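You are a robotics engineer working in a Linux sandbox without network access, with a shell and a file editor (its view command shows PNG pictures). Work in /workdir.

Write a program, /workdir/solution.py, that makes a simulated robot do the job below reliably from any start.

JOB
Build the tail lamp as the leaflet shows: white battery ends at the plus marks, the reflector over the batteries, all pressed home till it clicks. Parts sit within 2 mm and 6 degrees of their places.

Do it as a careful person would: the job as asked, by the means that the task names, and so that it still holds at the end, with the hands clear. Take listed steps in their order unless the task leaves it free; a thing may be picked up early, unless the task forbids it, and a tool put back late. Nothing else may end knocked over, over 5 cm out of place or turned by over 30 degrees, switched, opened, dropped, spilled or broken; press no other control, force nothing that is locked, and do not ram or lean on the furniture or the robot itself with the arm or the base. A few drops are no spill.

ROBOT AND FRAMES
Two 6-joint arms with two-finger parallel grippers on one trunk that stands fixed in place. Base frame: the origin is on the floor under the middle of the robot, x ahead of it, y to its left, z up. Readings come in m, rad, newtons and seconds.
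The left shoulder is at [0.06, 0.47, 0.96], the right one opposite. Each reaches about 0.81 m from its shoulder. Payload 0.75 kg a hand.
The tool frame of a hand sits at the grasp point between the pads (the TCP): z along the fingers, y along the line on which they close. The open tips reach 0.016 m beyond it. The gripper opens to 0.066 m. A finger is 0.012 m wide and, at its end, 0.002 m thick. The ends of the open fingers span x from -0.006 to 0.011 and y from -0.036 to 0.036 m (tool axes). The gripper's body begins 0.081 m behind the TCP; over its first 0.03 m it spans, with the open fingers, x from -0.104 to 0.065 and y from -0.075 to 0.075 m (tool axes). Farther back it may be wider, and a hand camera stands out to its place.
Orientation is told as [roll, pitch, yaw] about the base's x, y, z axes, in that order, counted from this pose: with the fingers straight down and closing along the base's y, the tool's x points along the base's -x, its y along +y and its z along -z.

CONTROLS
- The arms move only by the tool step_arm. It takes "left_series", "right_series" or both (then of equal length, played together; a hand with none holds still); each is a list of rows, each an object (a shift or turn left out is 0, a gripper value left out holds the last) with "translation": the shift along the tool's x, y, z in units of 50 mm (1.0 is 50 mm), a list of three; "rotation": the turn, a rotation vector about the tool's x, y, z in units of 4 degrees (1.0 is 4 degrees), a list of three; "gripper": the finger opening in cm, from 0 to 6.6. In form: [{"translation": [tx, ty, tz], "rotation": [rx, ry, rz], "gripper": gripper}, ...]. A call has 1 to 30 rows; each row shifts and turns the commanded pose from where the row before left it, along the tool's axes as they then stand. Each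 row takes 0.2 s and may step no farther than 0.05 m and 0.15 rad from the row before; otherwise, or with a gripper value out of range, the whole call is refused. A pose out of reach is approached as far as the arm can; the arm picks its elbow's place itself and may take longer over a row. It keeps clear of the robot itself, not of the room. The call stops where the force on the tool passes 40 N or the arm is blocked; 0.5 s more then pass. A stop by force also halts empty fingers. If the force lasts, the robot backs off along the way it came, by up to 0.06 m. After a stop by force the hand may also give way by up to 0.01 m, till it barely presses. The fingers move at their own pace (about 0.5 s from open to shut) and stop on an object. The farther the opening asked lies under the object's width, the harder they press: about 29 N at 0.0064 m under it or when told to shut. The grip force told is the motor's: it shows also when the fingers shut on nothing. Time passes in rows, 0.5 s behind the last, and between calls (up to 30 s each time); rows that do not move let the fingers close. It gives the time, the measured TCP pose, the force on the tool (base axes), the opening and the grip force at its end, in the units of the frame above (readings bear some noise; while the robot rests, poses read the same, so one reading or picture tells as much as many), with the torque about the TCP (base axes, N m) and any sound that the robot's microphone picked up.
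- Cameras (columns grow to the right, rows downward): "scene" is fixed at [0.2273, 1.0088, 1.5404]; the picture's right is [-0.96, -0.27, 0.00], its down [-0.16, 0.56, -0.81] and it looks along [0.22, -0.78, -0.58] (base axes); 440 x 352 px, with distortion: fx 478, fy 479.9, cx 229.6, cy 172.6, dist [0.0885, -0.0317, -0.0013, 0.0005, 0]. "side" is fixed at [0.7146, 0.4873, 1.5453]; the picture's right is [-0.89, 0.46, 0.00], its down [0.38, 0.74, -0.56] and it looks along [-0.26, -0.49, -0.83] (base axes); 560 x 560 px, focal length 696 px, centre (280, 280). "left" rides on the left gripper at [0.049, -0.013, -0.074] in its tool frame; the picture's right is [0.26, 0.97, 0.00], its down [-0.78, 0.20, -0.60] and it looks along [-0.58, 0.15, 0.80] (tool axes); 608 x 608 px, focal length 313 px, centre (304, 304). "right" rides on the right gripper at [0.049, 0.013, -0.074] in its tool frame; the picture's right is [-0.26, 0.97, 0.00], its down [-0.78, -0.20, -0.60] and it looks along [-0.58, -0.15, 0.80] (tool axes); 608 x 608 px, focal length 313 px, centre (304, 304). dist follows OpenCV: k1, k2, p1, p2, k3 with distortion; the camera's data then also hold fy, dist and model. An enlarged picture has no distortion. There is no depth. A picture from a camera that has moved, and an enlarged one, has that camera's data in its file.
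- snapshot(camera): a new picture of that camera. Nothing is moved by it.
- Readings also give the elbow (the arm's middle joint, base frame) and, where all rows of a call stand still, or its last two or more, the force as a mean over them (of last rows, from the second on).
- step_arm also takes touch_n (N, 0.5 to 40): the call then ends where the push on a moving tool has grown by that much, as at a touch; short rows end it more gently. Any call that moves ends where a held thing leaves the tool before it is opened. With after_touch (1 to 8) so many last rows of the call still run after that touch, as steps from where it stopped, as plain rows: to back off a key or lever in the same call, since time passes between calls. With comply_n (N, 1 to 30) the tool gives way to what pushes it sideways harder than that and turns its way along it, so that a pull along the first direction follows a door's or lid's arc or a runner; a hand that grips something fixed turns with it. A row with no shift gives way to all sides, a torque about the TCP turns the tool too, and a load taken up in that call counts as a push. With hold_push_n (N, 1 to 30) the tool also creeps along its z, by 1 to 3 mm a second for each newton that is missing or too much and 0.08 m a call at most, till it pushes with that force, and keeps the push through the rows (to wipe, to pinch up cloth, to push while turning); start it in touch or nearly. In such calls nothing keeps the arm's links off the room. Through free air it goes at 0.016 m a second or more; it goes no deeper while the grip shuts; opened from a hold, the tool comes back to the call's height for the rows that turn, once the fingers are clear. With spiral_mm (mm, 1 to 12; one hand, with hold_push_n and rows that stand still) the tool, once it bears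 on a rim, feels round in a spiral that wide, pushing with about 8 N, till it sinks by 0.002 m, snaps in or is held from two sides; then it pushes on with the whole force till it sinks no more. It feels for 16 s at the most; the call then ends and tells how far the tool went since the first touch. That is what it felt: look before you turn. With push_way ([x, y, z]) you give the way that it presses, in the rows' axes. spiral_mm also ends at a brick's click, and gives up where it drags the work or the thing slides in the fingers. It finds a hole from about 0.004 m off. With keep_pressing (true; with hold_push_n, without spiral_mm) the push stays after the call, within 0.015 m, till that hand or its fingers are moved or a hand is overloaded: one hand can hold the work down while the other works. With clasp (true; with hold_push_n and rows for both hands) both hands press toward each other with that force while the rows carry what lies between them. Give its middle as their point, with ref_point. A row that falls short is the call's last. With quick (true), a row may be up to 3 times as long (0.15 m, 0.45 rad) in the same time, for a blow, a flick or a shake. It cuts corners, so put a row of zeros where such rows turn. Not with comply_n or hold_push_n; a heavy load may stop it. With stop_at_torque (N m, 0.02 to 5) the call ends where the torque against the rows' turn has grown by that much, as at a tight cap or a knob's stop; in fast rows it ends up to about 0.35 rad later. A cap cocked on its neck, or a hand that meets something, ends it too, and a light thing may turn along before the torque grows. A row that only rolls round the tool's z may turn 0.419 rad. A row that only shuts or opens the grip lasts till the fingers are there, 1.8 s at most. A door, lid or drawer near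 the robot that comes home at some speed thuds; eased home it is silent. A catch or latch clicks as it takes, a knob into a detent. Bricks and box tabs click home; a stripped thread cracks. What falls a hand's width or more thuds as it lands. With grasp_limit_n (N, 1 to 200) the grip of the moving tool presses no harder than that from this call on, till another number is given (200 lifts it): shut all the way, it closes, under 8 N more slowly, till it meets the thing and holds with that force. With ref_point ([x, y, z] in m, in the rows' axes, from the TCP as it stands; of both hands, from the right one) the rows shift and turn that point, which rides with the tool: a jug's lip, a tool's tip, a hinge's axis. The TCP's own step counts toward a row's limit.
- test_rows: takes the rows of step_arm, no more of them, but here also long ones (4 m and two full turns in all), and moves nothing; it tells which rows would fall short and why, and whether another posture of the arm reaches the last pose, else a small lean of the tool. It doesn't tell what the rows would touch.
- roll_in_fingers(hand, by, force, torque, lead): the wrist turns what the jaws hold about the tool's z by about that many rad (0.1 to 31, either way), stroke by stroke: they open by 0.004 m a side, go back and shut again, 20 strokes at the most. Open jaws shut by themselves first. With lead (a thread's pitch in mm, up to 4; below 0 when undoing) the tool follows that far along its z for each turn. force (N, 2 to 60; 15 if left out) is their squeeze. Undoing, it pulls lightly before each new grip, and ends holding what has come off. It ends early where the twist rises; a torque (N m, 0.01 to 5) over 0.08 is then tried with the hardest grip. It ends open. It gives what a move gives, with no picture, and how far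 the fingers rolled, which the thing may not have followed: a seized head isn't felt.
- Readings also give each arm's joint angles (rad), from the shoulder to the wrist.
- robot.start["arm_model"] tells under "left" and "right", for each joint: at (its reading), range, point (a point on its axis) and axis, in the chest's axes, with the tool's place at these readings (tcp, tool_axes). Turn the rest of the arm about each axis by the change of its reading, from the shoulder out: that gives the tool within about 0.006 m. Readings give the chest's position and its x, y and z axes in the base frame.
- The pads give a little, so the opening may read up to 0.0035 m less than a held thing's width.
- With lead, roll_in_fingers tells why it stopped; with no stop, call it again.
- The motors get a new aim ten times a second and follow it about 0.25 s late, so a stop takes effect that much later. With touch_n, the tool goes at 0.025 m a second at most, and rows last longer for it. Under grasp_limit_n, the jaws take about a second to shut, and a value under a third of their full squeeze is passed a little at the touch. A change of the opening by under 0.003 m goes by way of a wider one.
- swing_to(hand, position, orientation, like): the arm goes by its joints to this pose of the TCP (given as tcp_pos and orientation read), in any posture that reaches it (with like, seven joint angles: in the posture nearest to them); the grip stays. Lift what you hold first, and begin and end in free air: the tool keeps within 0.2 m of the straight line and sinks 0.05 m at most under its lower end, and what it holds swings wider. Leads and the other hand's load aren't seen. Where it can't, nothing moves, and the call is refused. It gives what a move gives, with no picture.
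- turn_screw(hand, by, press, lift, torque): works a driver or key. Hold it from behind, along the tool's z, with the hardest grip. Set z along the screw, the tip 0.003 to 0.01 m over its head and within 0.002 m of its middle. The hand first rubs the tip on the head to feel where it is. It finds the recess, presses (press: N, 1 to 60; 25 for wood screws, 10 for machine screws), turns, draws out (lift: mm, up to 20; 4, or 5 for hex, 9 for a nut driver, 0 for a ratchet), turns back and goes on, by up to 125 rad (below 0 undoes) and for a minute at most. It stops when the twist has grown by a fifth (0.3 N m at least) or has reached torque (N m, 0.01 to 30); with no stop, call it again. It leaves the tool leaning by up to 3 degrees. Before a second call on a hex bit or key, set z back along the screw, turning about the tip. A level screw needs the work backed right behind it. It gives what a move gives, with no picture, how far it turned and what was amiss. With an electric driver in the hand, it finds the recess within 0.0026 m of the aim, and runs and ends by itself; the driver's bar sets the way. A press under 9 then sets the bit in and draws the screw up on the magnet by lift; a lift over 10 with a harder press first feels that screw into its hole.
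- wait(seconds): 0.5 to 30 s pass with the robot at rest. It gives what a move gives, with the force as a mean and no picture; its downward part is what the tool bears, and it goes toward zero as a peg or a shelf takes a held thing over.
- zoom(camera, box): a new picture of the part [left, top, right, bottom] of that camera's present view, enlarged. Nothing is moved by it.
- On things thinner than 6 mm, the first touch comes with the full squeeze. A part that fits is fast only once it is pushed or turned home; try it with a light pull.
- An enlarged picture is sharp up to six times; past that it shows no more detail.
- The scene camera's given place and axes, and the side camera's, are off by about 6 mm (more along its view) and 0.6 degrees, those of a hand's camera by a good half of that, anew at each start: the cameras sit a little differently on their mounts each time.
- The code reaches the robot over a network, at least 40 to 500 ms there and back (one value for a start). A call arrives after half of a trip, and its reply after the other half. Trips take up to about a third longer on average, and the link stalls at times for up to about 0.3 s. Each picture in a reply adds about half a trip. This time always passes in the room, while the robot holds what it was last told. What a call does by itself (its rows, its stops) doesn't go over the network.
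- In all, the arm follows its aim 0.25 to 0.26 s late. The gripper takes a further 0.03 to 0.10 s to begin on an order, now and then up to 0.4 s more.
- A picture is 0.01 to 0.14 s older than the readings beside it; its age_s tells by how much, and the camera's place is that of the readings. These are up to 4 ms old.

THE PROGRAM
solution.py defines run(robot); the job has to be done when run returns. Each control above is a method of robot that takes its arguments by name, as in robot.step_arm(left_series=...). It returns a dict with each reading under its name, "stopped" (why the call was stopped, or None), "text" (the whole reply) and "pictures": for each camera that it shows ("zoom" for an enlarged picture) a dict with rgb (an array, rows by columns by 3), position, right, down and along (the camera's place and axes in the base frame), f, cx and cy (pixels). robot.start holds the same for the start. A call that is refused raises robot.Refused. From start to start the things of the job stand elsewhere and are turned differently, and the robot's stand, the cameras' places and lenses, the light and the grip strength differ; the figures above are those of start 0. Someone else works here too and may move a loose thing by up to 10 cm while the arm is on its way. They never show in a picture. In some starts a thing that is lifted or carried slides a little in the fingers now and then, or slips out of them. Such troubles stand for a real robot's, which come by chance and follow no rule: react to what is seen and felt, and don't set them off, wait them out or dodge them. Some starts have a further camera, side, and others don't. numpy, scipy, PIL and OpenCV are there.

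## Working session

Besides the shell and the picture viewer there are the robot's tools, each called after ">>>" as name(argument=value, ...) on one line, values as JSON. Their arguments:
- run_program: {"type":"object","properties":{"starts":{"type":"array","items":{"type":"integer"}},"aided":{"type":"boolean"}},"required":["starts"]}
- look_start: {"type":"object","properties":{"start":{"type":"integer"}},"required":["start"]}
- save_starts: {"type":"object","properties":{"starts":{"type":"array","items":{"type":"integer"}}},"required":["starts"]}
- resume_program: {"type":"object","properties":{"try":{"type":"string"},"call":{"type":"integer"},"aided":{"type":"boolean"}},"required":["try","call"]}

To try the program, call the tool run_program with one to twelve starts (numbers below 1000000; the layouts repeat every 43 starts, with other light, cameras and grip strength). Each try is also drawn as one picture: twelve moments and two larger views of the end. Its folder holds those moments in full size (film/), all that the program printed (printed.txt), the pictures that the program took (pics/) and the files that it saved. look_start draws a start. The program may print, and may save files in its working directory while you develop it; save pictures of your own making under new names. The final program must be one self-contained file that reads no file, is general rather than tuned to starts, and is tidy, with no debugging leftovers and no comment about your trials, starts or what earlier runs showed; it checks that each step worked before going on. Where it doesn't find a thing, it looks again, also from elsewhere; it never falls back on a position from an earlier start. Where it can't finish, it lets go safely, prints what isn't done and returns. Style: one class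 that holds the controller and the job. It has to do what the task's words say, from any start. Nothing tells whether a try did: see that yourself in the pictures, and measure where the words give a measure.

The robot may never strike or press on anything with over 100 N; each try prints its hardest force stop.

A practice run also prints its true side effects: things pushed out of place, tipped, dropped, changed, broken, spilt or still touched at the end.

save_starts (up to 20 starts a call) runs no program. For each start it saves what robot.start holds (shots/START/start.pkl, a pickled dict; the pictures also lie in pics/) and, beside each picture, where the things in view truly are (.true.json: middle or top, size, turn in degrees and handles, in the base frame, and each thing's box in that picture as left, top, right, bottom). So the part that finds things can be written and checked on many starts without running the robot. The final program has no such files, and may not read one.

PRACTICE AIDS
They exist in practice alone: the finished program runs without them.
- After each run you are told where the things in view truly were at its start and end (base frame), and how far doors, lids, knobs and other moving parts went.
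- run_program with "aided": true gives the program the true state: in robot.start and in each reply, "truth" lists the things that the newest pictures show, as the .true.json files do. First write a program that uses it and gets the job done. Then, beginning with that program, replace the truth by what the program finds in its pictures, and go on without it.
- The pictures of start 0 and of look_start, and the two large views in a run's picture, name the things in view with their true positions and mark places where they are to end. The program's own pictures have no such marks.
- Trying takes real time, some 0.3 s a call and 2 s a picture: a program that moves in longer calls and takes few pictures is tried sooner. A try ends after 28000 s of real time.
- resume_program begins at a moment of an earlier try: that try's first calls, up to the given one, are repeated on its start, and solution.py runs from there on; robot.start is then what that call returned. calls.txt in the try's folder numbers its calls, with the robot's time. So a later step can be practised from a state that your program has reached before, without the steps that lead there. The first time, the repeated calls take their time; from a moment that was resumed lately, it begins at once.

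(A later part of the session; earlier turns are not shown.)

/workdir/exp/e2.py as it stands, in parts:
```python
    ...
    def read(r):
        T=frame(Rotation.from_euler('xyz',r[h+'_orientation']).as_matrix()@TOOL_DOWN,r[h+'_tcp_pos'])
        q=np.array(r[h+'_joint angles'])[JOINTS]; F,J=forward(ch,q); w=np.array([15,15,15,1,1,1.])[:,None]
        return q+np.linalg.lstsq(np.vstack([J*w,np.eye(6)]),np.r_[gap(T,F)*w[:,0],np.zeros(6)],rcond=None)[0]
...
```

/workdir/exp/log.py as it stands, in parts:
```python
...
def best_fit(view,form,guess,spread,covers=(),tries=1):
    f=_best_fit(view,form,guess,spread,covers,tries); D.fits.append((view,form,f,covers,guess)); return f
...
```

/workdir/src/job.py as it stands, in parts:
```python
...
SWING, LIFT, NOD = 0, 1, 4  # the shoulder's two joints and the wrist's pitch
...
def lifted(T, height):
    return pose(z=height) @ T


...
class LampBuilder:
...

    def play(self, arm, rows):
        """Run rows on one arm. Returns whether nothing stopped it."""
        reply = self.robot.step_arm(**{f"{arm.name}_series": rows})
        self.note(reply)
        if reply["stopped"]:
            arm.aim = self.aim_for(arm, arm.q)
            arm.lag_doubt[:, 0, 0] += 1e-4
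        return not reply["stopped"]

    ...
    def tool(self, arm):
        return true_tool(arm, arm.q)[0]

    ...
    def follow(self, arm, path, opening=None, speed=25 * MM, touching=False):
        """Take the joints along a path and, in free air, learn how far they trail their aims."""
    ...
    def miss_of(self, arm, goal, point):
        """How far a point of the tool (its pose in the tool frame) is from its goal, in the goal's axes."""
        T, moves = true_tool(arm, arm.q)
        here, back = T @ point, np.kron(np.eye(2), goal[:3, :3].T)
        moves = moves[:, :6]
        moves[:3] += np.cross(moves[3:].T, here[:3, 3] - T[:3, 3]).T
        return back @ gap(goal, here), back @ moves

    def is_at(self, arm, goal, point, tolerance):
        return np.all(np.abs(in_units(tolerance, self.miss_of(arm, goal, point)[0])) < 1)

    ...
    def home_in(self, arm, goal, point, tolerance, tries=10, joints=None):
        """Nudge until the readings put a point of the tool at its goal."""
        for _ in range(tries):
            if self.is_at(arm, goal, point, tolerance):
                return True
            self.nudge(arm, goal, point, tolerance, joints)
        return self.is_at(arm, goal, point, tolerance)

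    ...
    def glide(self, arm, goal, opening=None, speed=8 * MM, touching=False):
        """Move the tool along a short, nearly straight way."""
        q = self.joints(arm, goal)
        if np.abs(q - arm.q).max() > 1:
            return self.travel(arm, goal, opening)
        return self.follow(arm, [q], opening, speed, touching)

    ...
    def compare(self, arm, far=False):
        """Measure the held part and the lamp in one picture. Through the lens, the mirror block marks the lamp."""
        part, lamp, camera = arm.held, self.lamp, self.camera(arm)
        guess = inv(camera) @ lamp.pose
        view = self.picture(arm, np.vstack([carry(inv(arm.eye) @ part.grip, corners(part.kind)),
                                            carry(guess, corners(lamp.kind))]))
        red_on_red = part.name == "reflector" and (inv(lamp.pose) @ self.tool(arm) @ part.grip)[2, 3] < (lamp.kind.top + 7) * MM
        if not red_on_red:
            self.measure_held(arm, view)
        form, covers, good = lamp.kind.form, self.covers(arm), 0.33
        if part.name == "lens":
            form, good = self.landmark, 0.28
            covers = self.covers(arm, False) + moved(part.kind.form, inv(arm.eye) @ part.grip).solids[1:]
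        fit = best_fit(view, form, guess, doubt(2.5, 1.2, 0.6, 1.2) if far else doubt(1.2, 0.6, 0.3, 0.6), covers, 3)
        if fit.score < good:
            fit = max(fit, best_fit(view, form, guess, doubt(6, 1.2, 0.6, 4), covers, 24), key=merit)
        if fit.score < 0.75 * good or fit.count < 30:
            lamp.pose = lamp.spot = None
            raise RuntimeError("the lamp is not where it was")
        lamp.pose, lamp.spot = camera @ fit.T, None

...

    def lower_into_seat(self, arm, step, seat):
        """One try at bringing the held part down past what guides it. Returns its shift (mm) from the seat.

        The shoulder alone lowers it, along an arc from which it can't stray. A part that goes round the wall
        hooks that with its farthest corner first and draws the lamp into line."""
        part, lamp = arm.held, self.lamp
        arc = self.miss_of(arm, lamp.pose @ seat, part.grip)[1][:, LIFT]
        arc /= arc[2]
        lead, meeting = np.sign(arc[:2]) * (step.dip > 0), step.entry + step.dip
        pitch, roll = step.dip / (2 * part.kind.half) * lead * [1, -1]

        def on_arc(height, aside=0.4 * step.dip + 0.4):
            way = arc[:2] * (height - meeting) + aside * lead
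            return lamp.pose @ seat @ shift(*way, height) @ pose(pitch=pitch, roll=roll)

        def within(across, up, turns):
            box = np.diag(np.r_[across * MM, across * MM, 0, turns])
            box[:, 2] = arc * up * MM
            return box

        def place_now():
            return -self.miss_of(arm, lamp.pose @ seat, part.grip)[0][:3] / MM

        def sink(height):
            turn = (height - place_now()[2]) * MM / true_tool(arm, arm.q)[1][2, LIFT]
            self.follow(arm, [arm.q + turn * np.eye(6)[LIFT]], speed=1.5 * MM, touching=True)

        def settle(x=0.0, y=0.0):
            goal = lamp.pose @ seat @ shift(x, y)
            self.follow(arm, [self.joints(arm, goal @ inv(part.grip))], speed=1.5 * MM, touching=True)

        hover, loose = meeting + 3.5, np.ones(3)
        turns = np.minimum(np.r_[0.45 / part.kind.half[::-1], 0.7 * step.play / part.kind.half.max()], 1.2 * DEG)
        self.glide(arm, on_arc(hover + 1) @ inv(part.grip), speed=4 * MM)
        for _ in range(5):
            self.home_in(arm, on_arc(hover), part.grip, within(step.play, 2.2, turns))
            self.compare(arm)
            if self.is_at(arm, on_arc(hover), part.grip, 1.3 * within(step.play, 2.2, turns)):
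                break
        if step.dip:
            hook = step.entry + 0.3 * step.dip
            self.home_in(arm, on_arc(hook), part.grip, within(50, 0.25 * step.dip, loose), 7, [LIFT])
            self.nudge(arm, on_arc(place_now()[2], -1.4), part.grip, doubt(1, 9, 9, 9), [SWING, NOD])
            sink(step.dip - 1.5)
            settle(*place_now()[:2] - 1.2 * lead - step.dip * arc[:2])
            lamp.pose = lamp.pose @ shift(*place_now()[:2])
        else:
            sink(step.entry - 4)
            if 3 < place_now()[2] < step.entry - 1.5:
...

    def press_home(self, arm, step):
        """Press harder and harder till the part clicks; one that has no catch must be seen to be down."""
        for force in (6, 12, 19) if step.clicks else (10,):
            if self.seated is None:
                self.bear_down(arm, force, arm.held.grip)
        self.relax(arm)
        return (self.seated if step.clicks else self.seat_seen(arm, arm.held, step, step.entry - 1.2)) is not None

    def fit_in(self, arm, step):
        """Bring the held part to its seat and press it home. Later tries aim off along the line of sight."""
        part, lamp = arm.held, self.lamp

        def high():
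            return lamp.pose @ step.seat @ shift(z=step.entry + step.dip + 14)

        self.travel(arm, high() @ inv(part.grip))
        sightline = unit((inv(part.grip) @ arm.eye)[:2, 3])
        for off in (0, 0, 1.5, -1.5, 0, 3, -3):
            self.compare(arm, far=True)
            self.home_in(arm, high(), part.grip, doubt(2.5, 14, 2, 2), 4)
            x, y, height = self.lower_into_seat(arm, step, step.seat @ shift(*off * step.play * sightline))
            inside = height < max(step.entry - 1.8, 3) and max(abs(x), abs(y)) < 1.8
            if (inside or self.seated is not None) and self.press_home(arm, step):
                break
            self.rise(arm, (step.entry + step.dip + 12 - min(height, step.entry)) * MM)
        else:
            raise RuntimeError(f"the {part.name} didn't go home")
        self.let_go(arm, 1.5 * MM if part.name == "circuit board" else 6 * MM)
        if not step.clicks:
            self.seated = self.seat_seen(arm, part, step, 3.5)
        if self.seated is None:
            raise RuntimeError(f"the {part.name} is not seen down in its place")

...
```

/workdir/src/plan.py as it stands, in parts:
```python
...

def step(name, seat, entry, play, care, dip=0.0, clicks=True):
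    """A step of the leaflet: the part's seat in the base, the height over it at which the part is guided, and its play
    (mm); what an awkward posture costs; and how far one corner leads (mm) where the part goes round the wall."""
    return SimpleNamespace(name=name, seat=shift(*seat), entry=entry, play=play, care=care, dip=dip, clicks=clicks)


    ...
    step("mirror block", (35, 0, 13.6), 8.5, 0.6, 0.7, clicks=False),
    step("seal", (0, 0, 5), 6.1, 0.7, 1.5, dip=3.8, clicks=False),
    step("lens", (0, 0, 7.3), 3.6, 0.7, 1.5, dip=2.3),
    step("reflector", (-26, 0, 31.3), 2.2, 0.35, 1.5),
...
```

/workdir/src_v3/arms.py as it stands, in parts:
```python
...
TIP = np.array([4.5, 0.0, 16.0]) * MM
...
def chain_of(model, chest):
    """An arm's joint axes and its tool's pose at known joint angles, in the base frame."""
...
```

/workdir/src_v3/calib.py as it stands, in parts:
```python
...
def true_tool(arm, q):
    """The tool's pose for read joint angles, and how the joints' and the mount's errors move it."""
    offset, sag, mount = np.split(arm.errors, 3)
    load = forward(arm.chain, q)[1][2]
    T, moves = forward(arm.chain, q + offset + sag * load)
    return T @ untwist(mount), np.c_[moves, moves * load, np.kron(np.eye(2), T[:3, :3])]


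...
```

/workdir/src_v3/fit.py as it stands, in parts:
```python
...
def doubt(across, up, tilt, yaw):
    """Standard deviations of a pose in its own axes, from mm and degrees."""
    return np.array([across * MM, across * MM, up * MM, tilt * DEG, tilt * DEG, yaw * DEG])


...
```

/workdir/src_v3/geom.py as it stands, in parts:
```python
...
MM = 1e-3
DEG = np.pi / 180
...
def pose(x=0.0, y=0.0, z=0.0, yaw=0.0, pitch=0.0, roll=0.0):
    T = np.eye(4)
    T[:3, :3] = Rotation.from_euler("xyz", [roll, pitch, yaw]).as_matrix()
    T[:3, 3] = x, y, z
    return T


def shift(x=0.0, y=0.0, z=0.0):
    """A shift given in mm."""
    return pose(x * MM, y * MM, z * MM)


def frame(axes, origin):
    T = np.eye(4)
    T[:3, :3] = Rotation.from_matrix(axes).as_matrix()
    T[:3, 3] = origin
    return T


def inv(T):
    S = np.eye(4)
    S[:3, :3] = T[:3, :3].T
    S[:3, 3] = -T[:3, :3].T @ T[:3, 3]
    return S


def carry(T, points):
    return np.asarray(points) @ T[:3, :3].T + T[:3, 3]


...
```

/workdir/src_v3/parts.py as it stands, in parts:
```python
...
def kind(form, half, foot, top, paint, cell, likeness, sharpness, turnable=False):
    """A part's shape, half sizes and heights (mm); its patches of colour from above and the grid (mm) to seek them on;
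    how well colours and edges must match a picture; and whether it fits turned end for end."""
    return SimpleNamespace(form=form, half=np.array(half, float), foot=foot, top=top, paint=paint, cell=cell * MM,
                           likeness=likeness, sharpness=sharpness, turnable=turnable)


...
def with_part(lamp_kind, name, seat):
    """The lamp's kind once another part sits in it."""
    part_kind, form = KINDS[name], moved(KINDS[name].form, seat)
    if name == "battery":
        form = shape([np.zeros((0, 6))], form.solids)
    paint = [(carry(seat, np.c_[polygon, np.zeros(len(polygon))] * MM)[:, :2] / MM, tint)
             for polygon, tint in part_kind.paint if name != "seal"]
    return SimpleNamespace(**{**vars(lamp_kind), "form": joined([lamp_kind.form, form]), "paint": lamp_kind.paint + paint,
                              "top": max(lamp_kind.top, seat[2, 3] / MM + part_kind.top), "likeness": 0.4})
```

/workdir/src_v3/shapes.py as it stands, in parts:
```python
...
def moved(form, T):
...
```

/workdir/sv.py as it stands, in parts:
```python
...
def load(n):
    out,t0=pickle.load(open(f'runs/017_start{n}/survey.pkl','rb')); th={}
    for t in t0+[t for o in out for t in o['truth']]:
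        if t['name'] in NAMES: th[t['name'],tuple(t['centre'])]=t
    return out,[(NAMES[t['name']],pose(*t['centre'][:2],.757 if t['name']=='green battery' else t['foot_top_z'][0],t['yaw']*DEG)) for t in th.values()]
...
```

```bash
cd /workdir; cat runs/008_start11/printed.txt | head -90; cat runs/009_start11/printed.txt | head -100
```

```text
  back   -1.6  -45.5   11.7   -2.4   -3.9   -2.7  |     0.0    0.0    0.0    0.0    0.0    0.0 
  wait   -1.5  -44.6   10.4   -2.4   -3.1   -2.7  |    -0.1   -0.9    1.3   -0.0   -0.8   -0.0 
  wait   -1.1  -43.6    9.6   -2.3   -3.9   -2.5  |    -0.4   -1.0    0.8   -0.1    0.8   -0.2 
   fwd    3.0   -9.4  -17.6    3.8    1.9    4.1  |    35.9    5.8  -12.8   33.9   34.2   33.4 
  wait    2.9   -9.6  -17.0    3.8    2.1    4.1  |     0.1    0.1   -0.6    0.0   -0.2    0.0 
  wait    2.7  -10.4  -15.1    3.2    2.5    4.1  |     0.3    0.9   -1.9    0.6   -0.4    0.0 
  tiny    3.0  -10.5  -14.5    3.6    2.3    4.4  |     0.1    0.5   -0.9    0.0    0.6    0.0 
  tiny    3.1  -10.2  -14.7    4.4    2.8    3.6  |     0.3    0.1   -0.2   -0.4   -0.1    1.2 
  tiny    3.5   -9.8  -15.1    4.8    3.2    4.0  |     0.0    0.0    0.0    0.0    0.0    0.0 
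  tiny    3.7   -9.6  -15.5    5.1    3.8    4.3  |     0.2    0.2   -0.1    0.1   -0.2    0.1 
  tiny    4.1   -9.1  -16.1    5.5    6.3    3.2  |     0.0   -0.2    0.2   -0.1   -2.1    1.5 
  tiny    4.5   -8.9  -16.5    5.9    6.8    3.6  |    -0.0    0.2    0.0    0.0   -0.1    0.0 
  tiny    4.6   -8.7  -16.9    6.3    7.4    3.9  |     0.2    0.2   -0.1    0.1   -0.2    0.1 
  tiny    5.1  -10.9  -16.0   -1.2    0.7    4.0  |    -0.0    2.6   -1.2    7.8    7.1    0.3 
 small    6.1  -10.3  -15.9   -0.2    1.0    5.0  |    -0.0    0.4   -1.1   -0.0    0.6   -0.0 
 small    6.9   -9.5  -16.5    0.8    2.3    5.9  |     0.2    0.2   -0.4    0.1   -0.2    0.1 
 small    5.6   -8.9  -16.8    1.8    3.6    7.2  |     2.4    0.3   -0.6   -0.0   -0.3   -0.3 
 small    3.9   -7.8  -17.3    2.9    4.1    5.9  |     2.6   -0.1   -0.5   -0.1    0.5    2.3 
   mid    2.6  -11.4  -14.5    7.0    1.4    5.8  |     5.3    7.7   -6.8   -0.1    6.6    4.1 
   mid    4.7  -10.4  -17.5    1.6    0.5    3.8  |     1.9    3.0   -1.1    9.4    5.0    6.0 
   mid    2.1   -8.2  -19.4    6.1    2.8    0.9  |     6.6    1.8   -2.0   -0.5    1.7    6.9 
   rev   -0.4  -10.9  -16.2    3.6   -0.7   -1.6  |    -0.0    0.2   -0.7    0.0    1.0    0.0 
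   rev   -2.2  -14.1   -8.6    1.4   -7.0   -3.8  |    -0.7    0.7   -5.1   -0.2    3.9   -0.3 
   rev   -3.0  -16.6   -6.2   -1.2   -9.6   -4.5  |    -1.7   -0.0    0.1    0.1    0.1   -1.8 
   rev   -4.1  -19.7   -2.7    1.1    1.5   -5.6  |    -1.4    0.7   -1.0   -4.9  -13.6   -1.4 
   rev   -3.0  -21.6   -1.7   -0.3   -0.6   -6.4  |    -3.6   -0.6    1.5   -1.1   -0.4   -1.7 
   rev   -4.1  -24.3    0.8   -2.8   -3.0   -7.7  |    -1.4    0.2    0.0    0.0   -0.1   -1.2 
   rev   -5.2  -26.3    2.6    0.5   -4.4   -8.3  |    -1.5   -0.6    0.7   -5.8   -1.1   -1.9 
   rev   -4.7  -28.8    4.1   -1.8   -6.0   -6.4  |    -3.0   -0.0    1.0   -0.2   -0.9   -4.5 
   rev   -5.3  -31.3   -0.3    2.1    1.3   -8.4  |    -1.9    0.0    6.9   -6.4   -9.9   -0.5 
   rev   -3.5  -33.9    1.8   -0.1   -0.6   -8.3  |    -4.2    0.1    0.4   -0.3   -0.6   -2.6 
   rev   -4.2  -35.1    3.6   -2.6   -5.6   -9.4  |    -1.8   -1.3    0.7   -0.0    2.5   -1.4 
   rev   -2.8  -37.7    5.8   -5.2   -9.2   -7.9  |    -3.9    0.1    0.2    0.1    1.1   -4.0 
   rev   -2.7  -38.7    1.6   -3.3   -2.6   -1.4  |    -2.6   -1.5    6.7   -4.4   -9.0   -9.1 
   rev   -4.2  -39.6    3.7   -6.1   -4.6   -2.3  |    -1.0   -1.6    0.5    0.3   -0.5   -1.6 
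   rev   -4.9  -39.5    4.4   -5.5   -4.8   -3.4  |    -1.8   -2.6    1.8   -3.1   -2.3   -1.4 
   rev   -4.2  -41.2    6.9   -7.7   -7.2   -2.8  |    -3.2   -0.8   -0.0   -0.3   -0.1   -3.1 
  wait   -3.3  -39.3    6.1   -7.6   -7.3   -2.4  |    -0.9   -1.9    0.8   -0.1    0.1   -0.4 
 jump+   -1.8   -5.5  -25.5    1.2    6.3    2.4  |    33.5    1.3   -3.4   26.2   21.4   30.2 
 jump-    1.7  -32.8   -9.0   -1.2    0.7   -0.5  |   -38.5   -7.8   18.5  -32.6  -29.4  -32.1 
 jump+   -1.3  -15.1   -4.6    6.0   -9.0    1.5  |    38.0   17.3  -39.4   27.8   44.7   33.1 
 jump-    2.7  -43.3   15.3   -7.3  -12.6    1.6  |   -39.0   -6.8   15.1  -21.7  -31.4  -35.1 
 jump+    0.3  -14.5   -9.1    1.5   -1.7    4.4  |    37.4    6.2  -10.6   26.1   24.1   32.2 
 jump-   -1.4  -38.9    7.7   -3.3   -7.9   -7.1  |   -33.3  -10.7   18.2  -30.2  -28.8  -23.5 
 slow+    5.2   -8.4  -15.6    4.7   -0.8    8.4  |    28.4    4.6  -11.7   27.0   27.9   19.5 
 slow-   -5.1  -37.0    1.9   -1.2   -4.2   -9.8  |   -24.7   -6.4   17.5  -29.2  -31.5  -16.8 
 slow+    3.3  -14.1   -8.9    5.7   -3.9    7.3  |    26.6   12.0  -24.2   28.1   34.7   17.9 
 slow-   -1.8  -36.3   -3.7   -4.5    0.1   -6.2  |   -30.0  -12.8   29.8  -24.7  -39.1  -21.5 
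 one0+   -1.1  -34.3   -6.6    0.1    3.8   -3.6  |    34.3   -2.0    3.0   -4.7   -3.6   -2.6 
 one0-   -3.7  -29.7  -12.9   -1.6   -0.7   -2.6  |   -32.4   -4.6    6.3    1.7    4.4   -1.0 
 one1+   -3.4   -2.2  -14.4   -0.9    8.1   -2.6  |    -0.3    7.5    1.5   -0.7   -8.8    0.0 
 one1-   -3.5  -33.1  -15.4    2.5    6.6   -2.3  |     0.2   -4.1    1.0   -3.4    1.5   -0.4 
 one2+   -3.2  -32.6  -17.8   -3.2   -0.3    1.0  |    -0.4   -0.6  -32.6    5.8    6.9   -3.3 
 one2-   -0.7  -31.7    3.6   -2.3   -2.8    4.0  |    -2.4   -0.9   13.6   -1.0    2.5   -3.0 
 one3+   -0.8  -32.3   -0.1    4.9   -0.1    4.3  |     0.1    0.6    3.7   27.8   -2.7   -0.2 
 one3-   -0.4  -32.3   -0.0   -6.1   -9.8    3.3  |    -0.4   -0.0   -0.1  -24.0    9.7    0.9 
 one4+   -0.8  -31.7   -0.4    2.2   -2.6    2.7  |     0.4   -0.6    0.4   -8.3   27.8    0.7 
 one4-   -0.1  -31.3   -0.8   -2.8   -7.4    2.9  |    -0.6   -0.5    0.4    5.0  -30.2   -0.2 
 one5+   -0.2  -31.0   -1.0    2.1   -7.8    4.1  |     0.0   -0.3    0.2   -4.9    0.5   33.8 
 one5-   -0.3  -31.1   -0.4    1.2   -8.9  -10.8  |     0.1    0.1   -0.6    0.9    1.1  -20.1 
  back   -3.7  -16.5   -5.2    0.3   -9.7   -1.2  |     0.0    0.0    0.0    0.0    0.0    0.0  |   0.51  1.15  3.46  0.17  2.51  0.05 
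   fwd   -2.9  -15.8   -5.4   -1.0   -0.6    0.4  |    -0.8   -0.8    0.2    1.3   30.9   -1.6  |  -0.24 -0.35  0.36 -0.06  0.45  0.07 
    j4   -2.8  -15.9   -5.9   -1.2    2.9    0.5  |    -0.1    0.1    0.5    0.2   -1.5   -0.1  |   0.13 -1.29 -1.97  0.13 -1.06  0.08 
    j4   -2.7  -15.7   -6.9   -0.9    5.4    0.5  |    -0.1   -0.2    1.0   -0.3   -0.5   -0.0  |   0.00 -0.94 -1.68  0.08 -0.97  0.08 
    j4   -2.0  -16.3   -7.3   -1.3    5.5    0.9  |    -0.6    0.6    0.3    0.4    2.0   -0.4  |   0.05 -0.79 -0.93  0.03 -0.46  0.07 
    j4   -1.9  -16.8   -6.7   -1.5    5.6    1.0  |    -0.1    0.5   -0.6    0.2    1.8   -0.1  |   0.12 -0.55 -0.91  0.09 -0.57  0.06 
    j4   -1.9  -16.7   -7.8   -1.3    2.0    1.0  |     0.0   -0.1    1.1   -0.2    5.6    0.0  |   0.24 -0.07  0.23  0.13  0.21  0.06 
    j4   -1.8  -16.7   -8.0   -1.3    4.0    1.0  |    -0.1    0.1    0.2   -0.0   -0.0   -0.0  |  -0.02 -0.36 -0.09  0.02  0.07  0.07 
    j4   -1.6  -16.1   -9.0   -1.9    1.6    1.3  |    -0.3   -0.6    1.0    0.7    4.4   -0.3  |   0.16 -0.02  0.18  0.10  0.12  0.07 
    j4   -1.4  -16.0   -9.1   -1.9    3.6    1.4  |    -0.2   -0.0    0.1   -0.1    0.0   -0.1  |   0.03  0.30  0.83  0.05  0.53  0.07 
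    j4   -1.4  -16.3   -8.6   -1.3    5.2    1.3  |     0.0    0.3   -0.5   -0.5    0.4    0.1  |  -0.00 -0.40 -0.39  0.03 -0.12  0.12 
    j4   -1.3  -16.7   -8.0   -1.4   -2.5    1.4  |    -0.0    0.4   -0.6    0.0    9.7   -0.1  |   0.07  0.58  1.65  0.08  1.16  0.06 
    j4   -1.2  -17.2   -7.1   -1.3   -5.1    1.5  |    -0.1    0.5   -0.9   -0.0    0.6   -0.1  |   0.18  1.12  2.66  0.08  1.73  0.03 
    j4   -1.2  -17.5   -6.3   -1.3   -7.4    1.5  |    -0.0    0.3   -0.8   -0.0    0.3   -0.0  |   0.07  0.86  2.37  0.05  1.61  0.05 
    j4   -1.1  -17.2   -6.9   -1.2    2.4    1.4  |    -0.1   -0.3    0.5   -0.1  -11.8    0.1  |   0.06 -0.44 -0.53 -0.01 -0.28  0.02 
    j4   -1.1  -17.4   -6.8   -0.7   -0.0    1.3  |     0.1    0.2   -0.1   -0.5    0.4    0.1  |   0.17 -0.36 -0.31  0.04 -0.11  0.06 
    j4   -0.9  -17.5   -7.0   -1.0   -2.0    1.5  |    -0.2    0.1    0.2    0.3   -0.0   -0.2  |   0.08 -0.23 -0.20  0.01 -0.07  0.07 
    j4   -0.5  -17.6   -6.9   -1.6   -5.0    1.8  |    -0.4    0.1   -0.1    0.6    1.0   -0.3  |   0.04  0.66  1.77 -0.03  1.16  0.05 
    j4   -0.2  -18.1   -5.6   -1.4    4.1    1.3  |    -0.3    0.5   -1.3   -0.2  -11.1    0.5  |  -0.03 -0.87 -1.21 -0.03 -0.57  0.04 
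    j4   -0.1  -18.2   -5.9   -1.4    2.1    1.4  |    -0.1    0.1    0.2   -0.0   -0.0   -0.0  |  -0.05 -0.36 -0.47 -0.03 -0.20  0.05 
    j4   -0.4  -18.1   -6.0   -0.8   -0.6    1.6  |     0.3   -0.0    0.1   -0.6    0.6   -0.3  |   0.04  0.60  1.66 -0.03  1.08  0.02 
    j4   -0.1  -18.4   -5.4   -1.2   -2.8    1.8  |    -0.3    0.3   -0.6    0.4    0.2   -0.2  |   0.17  0.47  1.53  0.03  1.06  0.01 
    j4   -0.0  -18.6   -5.0   -1.2   -4.6    1.9  |    -0.0    0.2   -0.4   -0.0   -0.2   -0.0  |   0.09 -0.02  1.06 -0.00  1.00  0.04 
    j4    0.1  -18.0   -6.0   -1.2   -1.3    1.9  |    -0.1   -0.6    1.0    0.0   -5.3   -0.0  |   0.09 -0.32 -0.08  0.03  0.03  0.02 
    j4    0.3  -18.1   -6.0   -1.4   -4.9    2.1  |    -0.2    0.1   -0.0    0.2    1.6   -0.1  |   0.09  0.62  1.82  0.03  1.23  0.02 
    j4    0.5  -18.0   -5.8   -1.4   -7.0    2.7  |    -0.2   -0.1   -0.2    0.1    0.0   -0.6  |  -0.02  0.56  1.73 -0.00  1.19  0.04 
    j3    0.6  -18.7   -4.5    0.6   -7.6    2.7  |    -0.0    0.7   -1.3   -0.0    0.7   -0.0  |   0.04  0.43  1.55  0.03  1.10  0.03 
    j3    0.2  -19.7   -3.6    2.3   -1.5    2.5  |     0.3    1.0   -0.9    0.3   -6.1    0.1  |   0.05  0.20  1.21 -0.02  0.99  0.02 
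    j3   -0.0  -19.7   -4.9    4.9    3.2    1.8  |     0.3    0.0    1.3   -0.6   -4.7    0.7  |  -0.09 -1.32 -2.24 -0.15 -1.29 -0.01 
    j3   -0.1  -19.5   -5.7    6.8    2.9    1.8  |     0.1   -0.2    0.8    0.0    0.3    0.0  |  -0.05 -0.67 -1.17 -0.07 -0.75 -0.04 
    j3    0.3  -19.0   -6.2    9.0    2.6    1.9  |    -0.4   -0.4    0.5   -0.1    0.4   -0.2  |   0.02 -0.44 -0.91 -0.05 -0.58 -0.03 
    j3   -0.2  -19.1   -6.8    2.2    3.3    1.5  |     0.5    0.1    0.6    8.8   -0.8    0.4  |  -0.06 -0.77 -1.51 -0.06 -0.92  0.03 
    j3    0.0  -19.4   -6.3    3.5    1.9    1.7  |    -0.2    0.3   -0.5    0.7    1.4   -0.2  |  -0.09  0.16  0.60 -0.09  0.40 -0.03 
    j3   -0.3  -19.2   -7.0    6.1    3.4    1.5  |     0.3   -0.2    0.7   -0.7   -1.4    0.3  |   0.10 -0.95 -1.85 -0.00 -1.11  0.01 
    j3   -0.2  -19.0   -7.8   -1.1    3.0    1.9  |    -0.1   -0.2    0.8    9.3    0.4   -0.4  |  -0.04 -0.58 -1.30 -0.05 -0.84  0.07 
    j3    0.2  -18.9   -8.1    0.0    2.8    2.2  |    -0.4   -0.1    0.2    0.9    0.1   -0.3  |   0.09 -0.42 -1.09 -0.01 -0.79  0.04 
    j3    0.1  -18.8   -7.8   -1.8   -0.1    2.6  |     0.1   -0.1   -0.2   -0.2    3.0   -0.4  |  -0.06  0.52  1.02  0.01  0.61  0.11 
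    j3    0.0  -19.0   -7.1    2.3    0.3    2.2  |     0.1    0.2   -0.8   -6.1   -0.4    0.4  |  -0.09  0.19  0.60 -0.02  0.43 -0.05 
    j3    0.0  -19.0   -7.1    0.3    0.3    2.2  |     0.0    0.0    0.0    0.0    0.0    0.0  |  -0.16  0.23  0.56 -0.07  0.36 -0.03 
    j3   -0.0  -18.9   -6.8   -1.2   -1.6    2.1  |     0.0   -0.1   -0.2   -0.5    1.9    0.1  |   0.06  0.47  0.90  0.08  0.52 -0.01 
    j3    0.0  -19.1   -6.5   -3.2   -1.4    2.1  |    -0.0    0.2   -0.4   -0.0   -0.2   -0.0  |   0.05  0.27  0.47  0.05  0.34  0.01 
    j3   -0.1  -18.7   -7.3    1.8   -1.5    2.0  |     0.1   -0.4    0.8   -6.9    0.1    0.1  |  -0.03  0.35  0.69  0.01  0.38 -0.02 
    j3   -0.2  -18.8   -7.0   -0.3   -1.4    2.0  |     0.1    0.1   -0.2    0.0   -0.1    0.0  |  -0.21  0.21  0.67 -0.01  0.46  0.01 
    j3   -0.1  -19.3   -6.2   -2.2   -2.0    2.1  |    -0.1    0.5   -0.9   -0.0    0.6   -0.1  |  -0.02  0.32  0.73  0.01  0.45 -0.04 
    j3    0.6  -18.8   -6.9    1.1    0.4    1.1  |    -0.6   -0.4    0.8   -5.4   -2.4    1.0  |  -0.26 -0.82 -1.66 -0.11 -1.04 -0.05 
    j3    0.3  -19.0   -7.0   -0.4   -0.2    0.9  |     0.2    0.2    0.1   -0.5    0.5    0.2  |  -0.19 -0.72 -1.39 -0.04 -0.83 -0.03 
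    j3    0.3  -19.0   -7.4   -2.4   -0.2    0.9  |     0.0   -0.0    0.4    0.0    0.1    0.0  |  -0.08 -0.64 -1.42 -0.00 -0.89 -0.03 
    j3   -0.0  -19.0   -7.4   -3.5   -0.2    0.6  |     0.3    0.0   -0.0   -0.9    0.0    0.3  |   0.16  0.31  0.81  0.10  0.50 -0.02 
    j0    1.0  -19.2   -6.9   -3.8   -2.3    0.6  |     0.0    0.3   -0.5    0.2    2.0   -0.0  |   0.13  0.61  1.08  0.09  0.62  0.01 
    j0    2.1  -19.4   -6.6   -3.9   -1.3    0.7  |    -0.1    0.2   -0.3    0.1   -1.0   -0.1  |   0.01 -0.13 -0.16  0.04 -0.02  0.02 
    j0    3.1  -19.4   -6.6   -3.9   -1.3    0.7  |     0.0    0.0    0.0    0.0    0.0    0.0  |  -0.10  0.17  0.23 -0.05  0.09 -0.05 
    j0    4.1  -19.4   -6.6   -3.9   -1.3    0.7  |     0.0    0.0    0.0    0.0    0.0    0.0  |  -0.03  0.16  0.21 -0.03  0.08 -0.07 
    j0    2.8  -19.5   -6.1    1.9   -3.1    1.2  |     2.3    0.1   -0.5   -5.8    1.8   -0.5  |  -0.26  0.21  0.33 -0.09  0.14 -0.01 
    j0    3.4  -19.5   -6.0    2.2   -3.0    1.0  |     0.4    0.0   -0.1   -0.2   -0.0    0.2  |   0.00  0.35  0.40  0.07  0.14 -0.00 
    j0    2.6  -19.8   -5.5    2.0   -3.9    1.1  |     1.9    0.3   -0.5    0.1    0.8   -0.1  |  -0.20 -0.30 -0.49 -0.07 -0.22 -0.06 
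    j0    3.4  -19.5   -6.4    2.0   -3.1    1.0  |     0.1   -0.3    0.9    0.0   -0.7    0.1  |  -0.29 -0.39 -0.51 -0.05 -0.22 -0.05 
    j0    2.3  -19.6   -6.6    1.9   -3.1    0.9  |     2.2    0.1    0.2    0.1   -0.0    0.1  |  -0.20 -0.30 -0.40 -0.07 -0.17 -0.08 
    j0    3.1  -19.5   -6.8    1.9   -3.2    0.9  |     0.1   -0.1    0.2    0.0    0.1    0.1  |  -0.11 -0.20 -0.31 -0.10 -0.13 -0.09 
    j0    3.9  -19.4   -7.4    1.8   -2.1    0.8  |     0.2   -0.1    0.6    0.1   -1.0    0.1  |  -0.27 -0.19 -0.27 -0.09 -0.10 -0.04 
    j0    4.8  -19.3   -7.6    1.7   -2.2    0.7  |     0.1   -0.1    0.2    0.0    0.1    0.1  |  -0.29 -0.21 -0.24 -0.11 -0.06 -0.10 
    j1    4.2  -17.1   -6.4    1.7    3.8   -0.6  |     0.5    0.8   -1.2    0.0   -6.0    1.3  |  -0.19 -0.97 -1.54 -0.05 -0.83 -0.06 
    j1    3.7  -14.0   -7.2    2.6    3.0   -0.5  |     0.5   -0.1    0.8   -0.9    0.8   -0.1  |  -0.07 -0.59 -0.48 -0.14 -0.19 -0.10 
    j1    4.4  -11.1   -9.2    2.3    5.7   -0.1  |    -0.6    0.1    2.0    0.3   -2.7   -0.4  |  -0.06 -1.31 -1.38 -0.09 -0.53 -0.09 
    j1    3.9  -13.1   -8.7    2.4   -4.9    0.2  |     0.5    5.1   -0.5   -0.1   10.6   -0.3  |  -0.23  0.82  2.68 -0.06  1.89 -0.01 
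    j1    3.5  -13.5   -7.6    2.8   -2.7   -0.1  |     0.4    3.4   -1.1   -0.4   -2.2    0.3  |  -0.12  0.46  2.21 -0.10  1.75 -0.06 
    j1    3.5  -10.3   -8.6    1.9    5.4   -0.5  |    -0.0   -0.2    1.0    0.9   -8.1    0.4  |  -0.10 -0.98 -0.48 -0.08  0.07 -0.06 
    j1    3.4  -13.4   -8.3    2.4   -3.3   -0.5  |     0.1    6.1   -0.3   -0.5    8.7    0.0  |   0.00  0.53  2.18 -0.02  1.60 -0.04 
    j1    3.5  -10.9   -7.8    1.8   -2.1   -0.4  |    -0.0    0.4   -0.5    0.5   -1.2   -0.1  |  -0.13 -0.20  1.02 -0.06  1.01 -0.04 
    j1    3.7  -10.5   -7.3    1.8    3.9    0.2  |    -0.3    2.6   -0.5    0.0   -6.0   -0.6  |  -0.08 -1.17 -0.62 -0.06  0.06 -0.07 
    j1    3.5  -12.6   -7.6    2.3   -4.1   -0.4  |     0.2    5.1    0.3   -0.5    8.0    0.6  |  -0.20  0.30  2.13 -0.10  1.65 -0.05 
    j1    3.4  -10.7   -6.9    2.5   -1.5   -0.5  |     0.1    1.1   -0.7   -0.2   -2.6    0.1  |  -0.14 -0.28  1.11 -0.07  1.14 -0.04 
    j1    3.2   -8.7   -6.9    2.4    3.6   -0.6  |     0.2    1.0    0.1    0.1   -5.1    0.1  |  -0.09 -1.02 -0.42 -0.03  0.17 -0.05 
    j1    3.2  -11.8   -7.1    1.5   -1.7   -0.3  |    -0.0    6.1    0.2    0.9    5.3   -0.3  |  -0.13  0.34  2.01 -0.08  1.55 -0.08 
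    j1    2.6   -9.1   -7.7    2.0    4.6   -0.8  |     0.6    0.4    0.5   -0.5   -6.3    0.5  |  -0.12 -1.22 -0.78 -0.11 -0.06 -0.08 
    j1    2.7   -9.5   -7.1    1.7    2.2   -0.6  |    -0.1    3.3   -0.5    0.3    2.3   -0.2  |  -0.19 -0.78  0.05 -0.10  0.37 -0.06 
    j1    2.5   -7.8   -8.2    1.9    3.4   -0.2  |     0.2    1.3    1.1   -0.2   -1.1   -0.4  |  -0.22 -0.96 -0.11 -0.08  0.37 -0.02 
    j2    2.4  -10.5   -7.8    1.7    1.1   -0.2  |     0.1    2.7    2.6    0.2    2.3   -0.1  |   0.06 -0.53  0.38 -0.00  0.52 -0.02 
    j2    2.2  -11.0   -4.9    2.0    0.8   -0.8  |     0.2    0.5    0.1   -0.3    0.3    0.6  |  -0.07 -1.21 -0.86 -0.06 -0.14 -0.04 
    j2    2.1  -11.3   -9.7    1.9    8.3   -0.9  |     0.2    0.2    7.8    0.1   -7.5    0.1  |  -0.12 -1.39 -1.68 -0.05 -0.77 -0.01 
    j2    1.8  -11.5   -7.4    2.2    0.3   -1.0  |     0.2    0.2    0.7   -0.3    8.0    0.1  |   0.03 -0.28  0.79  0.01  0.77 -0.03 
    j2    1.6  -11.7   -5.8    2.1    3.2   -1.0  |     0.2    0.2    1.3    0.1   -2.9    0.1  |  -0.04 -1.27 -1.50 -0.06 -0.66 -0.04 
    j2    1.9  -12.3   -8.4    2.0    6.8   -0.8  |    -0.3    0.6    5.7    0.1   -3.7   -0.2  |  -0.07 -1.38 -1.82 -0.01 -0.89 -0.01 
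    j2    1.7  -12.9   -5.9    1.3   -1.9   -1.1  |     0.2    0.6    0.5    0.7    8.7    0.3  |  -0.01 -0.42  0.50 -0.01  0.59 -0.04 
    j2    1.7  -12.6   -4.4    1.7    1.6   -0.8  |     0.0   -0.3    1.5   -0.4   -3.5   -0.3  |   0.03 -1.40 -1.54 -0.01 -0.62 -0.02 
    j2    1.6  -13.3   -7.8    2.0    5.4   -0.8  |     0.1    0.7    6.4   -0.3   -3.8    0.0  |  -0.08 -1.40 -1.85 -0.08 -0.90 -0.04 
    j2    1.4  -13.1   -6.6    1.7   -1.6   -1.2  |     0.2   -0.3    1.8    0.3    7.0    0.4  |  -0.05 -0.43  0.37 -0.02  0.48 -0.02 
    j2    1.3  -13.5   -3.7    1.6   -1.3   -1.2  |     0.1    0.5    0.1    0.1   -0.3    0.1  |   0.12 -1.38 -1.65  0.03 -0.73  0.00 
    j2    1.3  -12.6  -10.2    1.6    6.5   -1.2  |    -0.1   -0.9    9.4   -0.0   -7.8   -0.0  |  -0.06 -1.40 -1.92 -0.02 -0.93 -0.03 
```

```bash
cd /workdir; cp -r src src_v4; python3 - <<'E'
import re
p='src/job.py'; s=open(p).read()
a=s.index('    def lower_into_seat'); b=s.index('    def press_home')
s=s[:a]+'''    def lower_into_seat(self, arm, step, seat):
        """One try at bringing the held part down to what guides it. Returns its shift (mm) from the seat.

        The shoulder alone lowers it, along an arc from which it can't stray."""
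        part, lamp = arm.held, self.lamp
        arc = self.miss_of(arm, lamp.pose @ seat, part.grip)[1][:, LIFT]
        arc /= arc[2]

        def hover():
            return lamp.pose @ seat @ shift(*arc[:2] * 3.5, step.entry + 3.5 + 1.5 * step.ring)

        def place_now():
            return -self.miss_of(arm, lamp.pose @ step.seat, part.grip)[0][:3] / MM

        turns = np.minimum(np.r_[0.45 + 0.3 * step.ring, 0.45 + 0.3 * step.ring, 0.7 * step.play]
                           / np.r_[part.kind.half[::-1], part.kind.half.max()], 1.2 * DEG)
        within = np.diag(np.r_[step.play * MM, step.play * MM, 0, turns])
        within[:, 2] = arc * 2.2 * MM
        self.glide(arm, lifted(hover(), MM) @ inv(part.grip), speed=4 * MM)
        for _ in range(5):
            self.home_in(arm, hover(), part.grip, within)
            self.compare(arm)
            if self.is_at(arm, hover(), part.grip, 1.3 * within):
                break
        turn = (step.entry - (1.5 if step.ring else 4) - place_now()[2]) * MM / true_tool(arm, arm.q)[1][2, LIFT]
        self.follow(arm, [arm.q + turn * np.eye(6)[LIFT]], speed=1.5 * MM, touching=True)
        if step.ring:
            return place_now()
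        if 3 < place_now()[2] < step.entry - 1.5:
            self.follow(arm, [self.joints(arm, lamp.pose @ seat @ inv(part.grip))], speed=1.5 * MM, touching=True)
        self.compare(arm, far=True)
        return place_now()

    def shove(self, arm, *shifts):
        """Take the fingertips through shifts (mm) along the lamp's axes, by the two joints that hardly change their height."""
        here = frame(self.lamp.pose[:3, :3], carry(self.tool(arm), TIP))
        joints = np.eye(6)[:, [SWING, NOD]]
        slope = self.miss_of(arm, here, pose(*TIP))[1][:2] @ joints
        self.follow(arm, [arm.q + joints @ np.linalg.solve(slope, way) * MM for way in shifts], speed=3 * MM, touching=True)

'''+s[b:]
s=s.replace("return lamp.pose @ step.seat @ shift(z=step.entry + step.dip + 14)","return lamp.pose @ step.seat @ shift(z=step.entry + 14)")
s=s.replace("(step.entry + step.dip + 12 - min(height, step.entry))","(step.entry + 12 - min(height, step.entry))")
s=s.replace('''    def play(self, arm, rows):
        """Run rows on one arm. Returns whether nothing stopped it."""
        reply = self.robot.step_arm(**{f"{arm.name}_series": rows})''','''    def play(self, arm, rows, **options):
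        """Run rows on one arm. Returns whether nothing stopped it."""
        reply = self.robot.step_arm(**{f"{arm.name}_series": rows}, **options)''')
s=s.replace('''        form, covers, good = lamp.kind.form, self.covers(arm), 0.33
        if part.name == "lens":
            form, good = self.landmark, 0.28
            covers = self.covers(arm, False) + moved(part.kind.form, inv(arm.eye) @ part.grip).solids[1:]
        fit = best_fit(view, form, guess, doubt(2.5, 1.2, 0.6, 1.2) if far else doubt(1.2, 0.6, 0.3, 0.6), covers, 3)
        if fit.score < good:
            fit = max(fit, best_fit(view, form, guess, doubt(6, 1.2, 0.6, 4), covers, 24), key=merit)
        if fit.score < 0.75 * good or fit.count < 30:
''','''        spread = doubt(2.5, 1.2, 0.6, 1.2) if far else doubt(1.2, 0.6, 0.3, 0.6)
        if part.name == "lens":
            covers = self.covers(arm, False) + moved(part.kind.form, inv(arm.eye) @ part.grip).solids[1:]
            for spread, tries, good in ((spread * [1, 1, 0.3, 0.3, 0.3, 0.3], 3, 0.2), (doubt(6, 0.4, 0.2, 2), 24, 0.27)):
                fit = best_fit(view, self.landmark, guess, spread, covers, tries)
                if fit.score > good and fit.count > 60:
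                    lamp.pose, lamp.spot = camera @ fit.T, None
                    break
            return
        fit = best_fit(view, lamp.kind.form, guess, spread, self.covers(arm), 3)
        if fit.score < 0.33:
            fit = max(fit, best_fit(view, lamp.kind.form, guess, doubt(6, 1.2, 0.6, 4), self.covers(arm), 24), key=merit)
        if fit.score < 0.25 or fit.count < 30:
''')
open(p,'w').write(s)
p='src/plan.py'; s=open(p).read()
s=s.replace("care, dip=0.0, clicks=True)","care, ring=False, clicks=True)").replace("and how far one corner leads (mm) where the part goes round the wall.","whether the part goes round the wall; and whether it clicks.").replace("dip=dip","ring=ring")
s=s.replace("6.1, 0.7, 1.5, dip=3.8","6.1, 1.0, 1.2, ring=True").replace("3.6, 0.7, 1.5, dip=2.3","3.6, 1.0, 1.2, ring=True")
open(p,'w').write(s)
p='src/parts.py'; s=open(p).read()
s=s.replace('''    if name == "battery":
        form = shape''','''    if name in ("battery", "mirror block"):
        form = shape''')
open(p,'w').write(s)
E
grep -n "dip" src/*.py; python3 - <<'E'
import pickle,sys
sys.path.insert(0,'src')
from job import *
s=pickle.load(open('shots/0/start.pkl','rb')) if __import__('os').path.exists('shots/0/start.pkl') else None
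chest=frame(np.array(s["chest axes"]).T, s["chest position"])
c=chain_of(s['arm_model']['left'],chest); print(c.wrist,c.lengths)
E
grep -h "grip 0.0" runs/022_*/printed.txt | awk '{print $5}' | sort -n | uniq -c | tr '\n' ';'; grep -h -A1 "grip 0.0 -> 5[67]" runs/02[12]_*/printed.txt | grep held | cut -c1-110 | head -50
```

```text
[-2.71397005e-05 -4.86186752e-05 -1.99741050e-01] [0.30584365 0.2999971 ]
      1 1.5;      1 12.7;      2 12.8;      4 12.9;      3 13.0;      1 13.1;      1 13.3;      1 20.5;      1 20.6;      1 20.7;      2 20.9;      1 35.9;      1 36.8;      4 36.9;      1 37.0;      1 42.7;      1 50.7;      1 50.8;      1 51.0;      1 56.7;      3 56.8;      5 56.9;      1 57.0;      5 57.1;      7 57.2;      3 57.3;      2 57.4;  58   held 0.48/1400[-0.5 -0.1  0.8  0.4  0.2  0. ] width 56.9
 247   held 0.58/560[ 0.1 -0.  -0.1 -0.1  0.1  0.3] width 57.1
 296   held 0.39/567[-0.1  0.2  0.1 -1.5  0.3 -0.1] 0.39/566[-0.1  0.2  0.1 -1.4  0.3 -0.1] width 57.2
 347   held 0.41/548[-0.9  2.9 -0.3 -1.2 -1.5  0.2] 0.41/554[-0.9  2.7 -0.6  0.1 -1.6  0.2] width 56.9
 393   held 0.39/617[-3.4  1.   0.2 -0.9 -0.3 -0.2] 0.39/617[-3.4  1.   0.2 -0.8 -0.4 -0.2] width 57.3
 439   held 0.32/612[ 1.  -0.8 -0.6 -1.1 -2.1  0.2] 0.31/590[-2.6  2.8 -1.   0.7 -2.8  0.2] width 57.4
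  86   held 0.47/1448[ 0.1 -0.1  0.1 -0.1  0.  -0.1] width 57.0
 256   held 0.54/610[-0.  -0.   0.5  0.3 -0.2 -0.2] width 56.9
 308   held 0.56/624[ 0.1 -0.2 -0.   0.  -0.  -0.2] width 57.1
 107   held 0.51/1286[-0.2 -0.1 -0.3  0.2  0.   0.2] width 56.9
 270   held 0.53/561[0.1 0.  1.  1.3 0.1 0. ] width 57.0
 300   held 0.58/667[-0.4 -0.3 -0.  -0.   0.1 -0.2] width 57.2
 230   held 0.53/558[-0.   0.   1.6  0.8  0.2 -0.2] width 56.7
 304   held 0.59/558[-0.   0.1  0.3  0.7 -0.1  0.4] width 57.4
 327   held 0.61/567[ 0.1 -0.1  0.2 -0.1 -0.  -0. ] width 57.2
  64   held 0.49/1398[-0.2  0.1 -0.2  0.1  0.2 -0.1] width 57.0
 216   held 0.55/594[ 0.2 -0.  -0.2 -0.1 -0.1  0.3] width 56.8
 255   held 0.54/627[-0.1  0.3 -0.3 -0.2  0.3 -0.8] width 57.4
  52   held 0.47/1432[ 0.   0.1 -0.1  0.4  0.3 -0. ] width 56.8
 201   held 0.55/622[-0.1  0.   1.9 -1.   0.   0. ] width 57.1
 324   held 0.53/599[ 0.1 -0.   1.8 -1.4  0.1  0.2] width 56.9
  61   held 0.39/1196[-0.5  0.2  0.2  0.5  0.5 -0.4] width 56.8
 153   held 0.40/1044[-0.  -0.   0.3 -0.  -0.3 -0.7] width 57.1
 243   held 0.48/559[ 0.3 -0.   0.2  0.2 -0.1  0.1] width 56.9
 377   held 0.49/555[-0.1  0.   1.3 -0.7  0.  -0.1] width 57.1
 409   held 0.64/632[ 0.   0.1  0.5 -0.1 -0.  -0.3] width 57.2
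  73   held 0.46/1419[ 1.  -0.4  0.  -0.4 -0.1 -0.8] width 56.9
 231   held 0.55/632[-1.9 -0.   0.6 -1.1  0.4 -0.2] width 57.1
 275   held 0.52/638[-0.   0.1  0.3 -0.  -0.3 -0.1] width 57.4
 236   held 0.52/562[ 0.   0.1  0.6  0.4 -0.1 -0. ] width 56.7
 265   held 0.58/667[ 0.2 -0.1  0.6  0.  -0.   0.1] width 57.3
 289   held 0.56/638[-0.  -0.1  0.4 -0.3 -0.  -0.3] width 57.2
  63   held 0.44/1434[-0.4 -0.2 -0.   0.1 -0.   0.1] width 57.2
 226   held 0.51/605[ 0.1 -0.   1.2  1.1  0.   0.2] width 56.9
 376   held 0.52/617[-0.1  0.   0.1 -0.1  0.  -0.1] width 56.9
 411   held 0.55/661[-0.  -0.1  0.2  0.   0.2  0.1] width 57.2
 461   held 0.50/580[-0.2 -0.1  0.1  0.3  0.2 -0.2] width 57.1
 514   held 0.52/666[-0.1 -0.2  0.3 -0.1  0.1 -0. ] width 57.2
 566   held 0.50/631[ 0.5 -0.2  0.6 -0.   0.1  0.1] width 57.2
 617   held 0.52/658[-0.2 -0.1  0.  -0.2  0.   0.3] width 57.3
 664   held 0.52/604[-0.4 -0.1  0.5  0.2  0.4 -0.1] width 57.2
 724   held 0.54/670[0.1 0.1 0.  0.3 0.1 0.3] width 57.3
```

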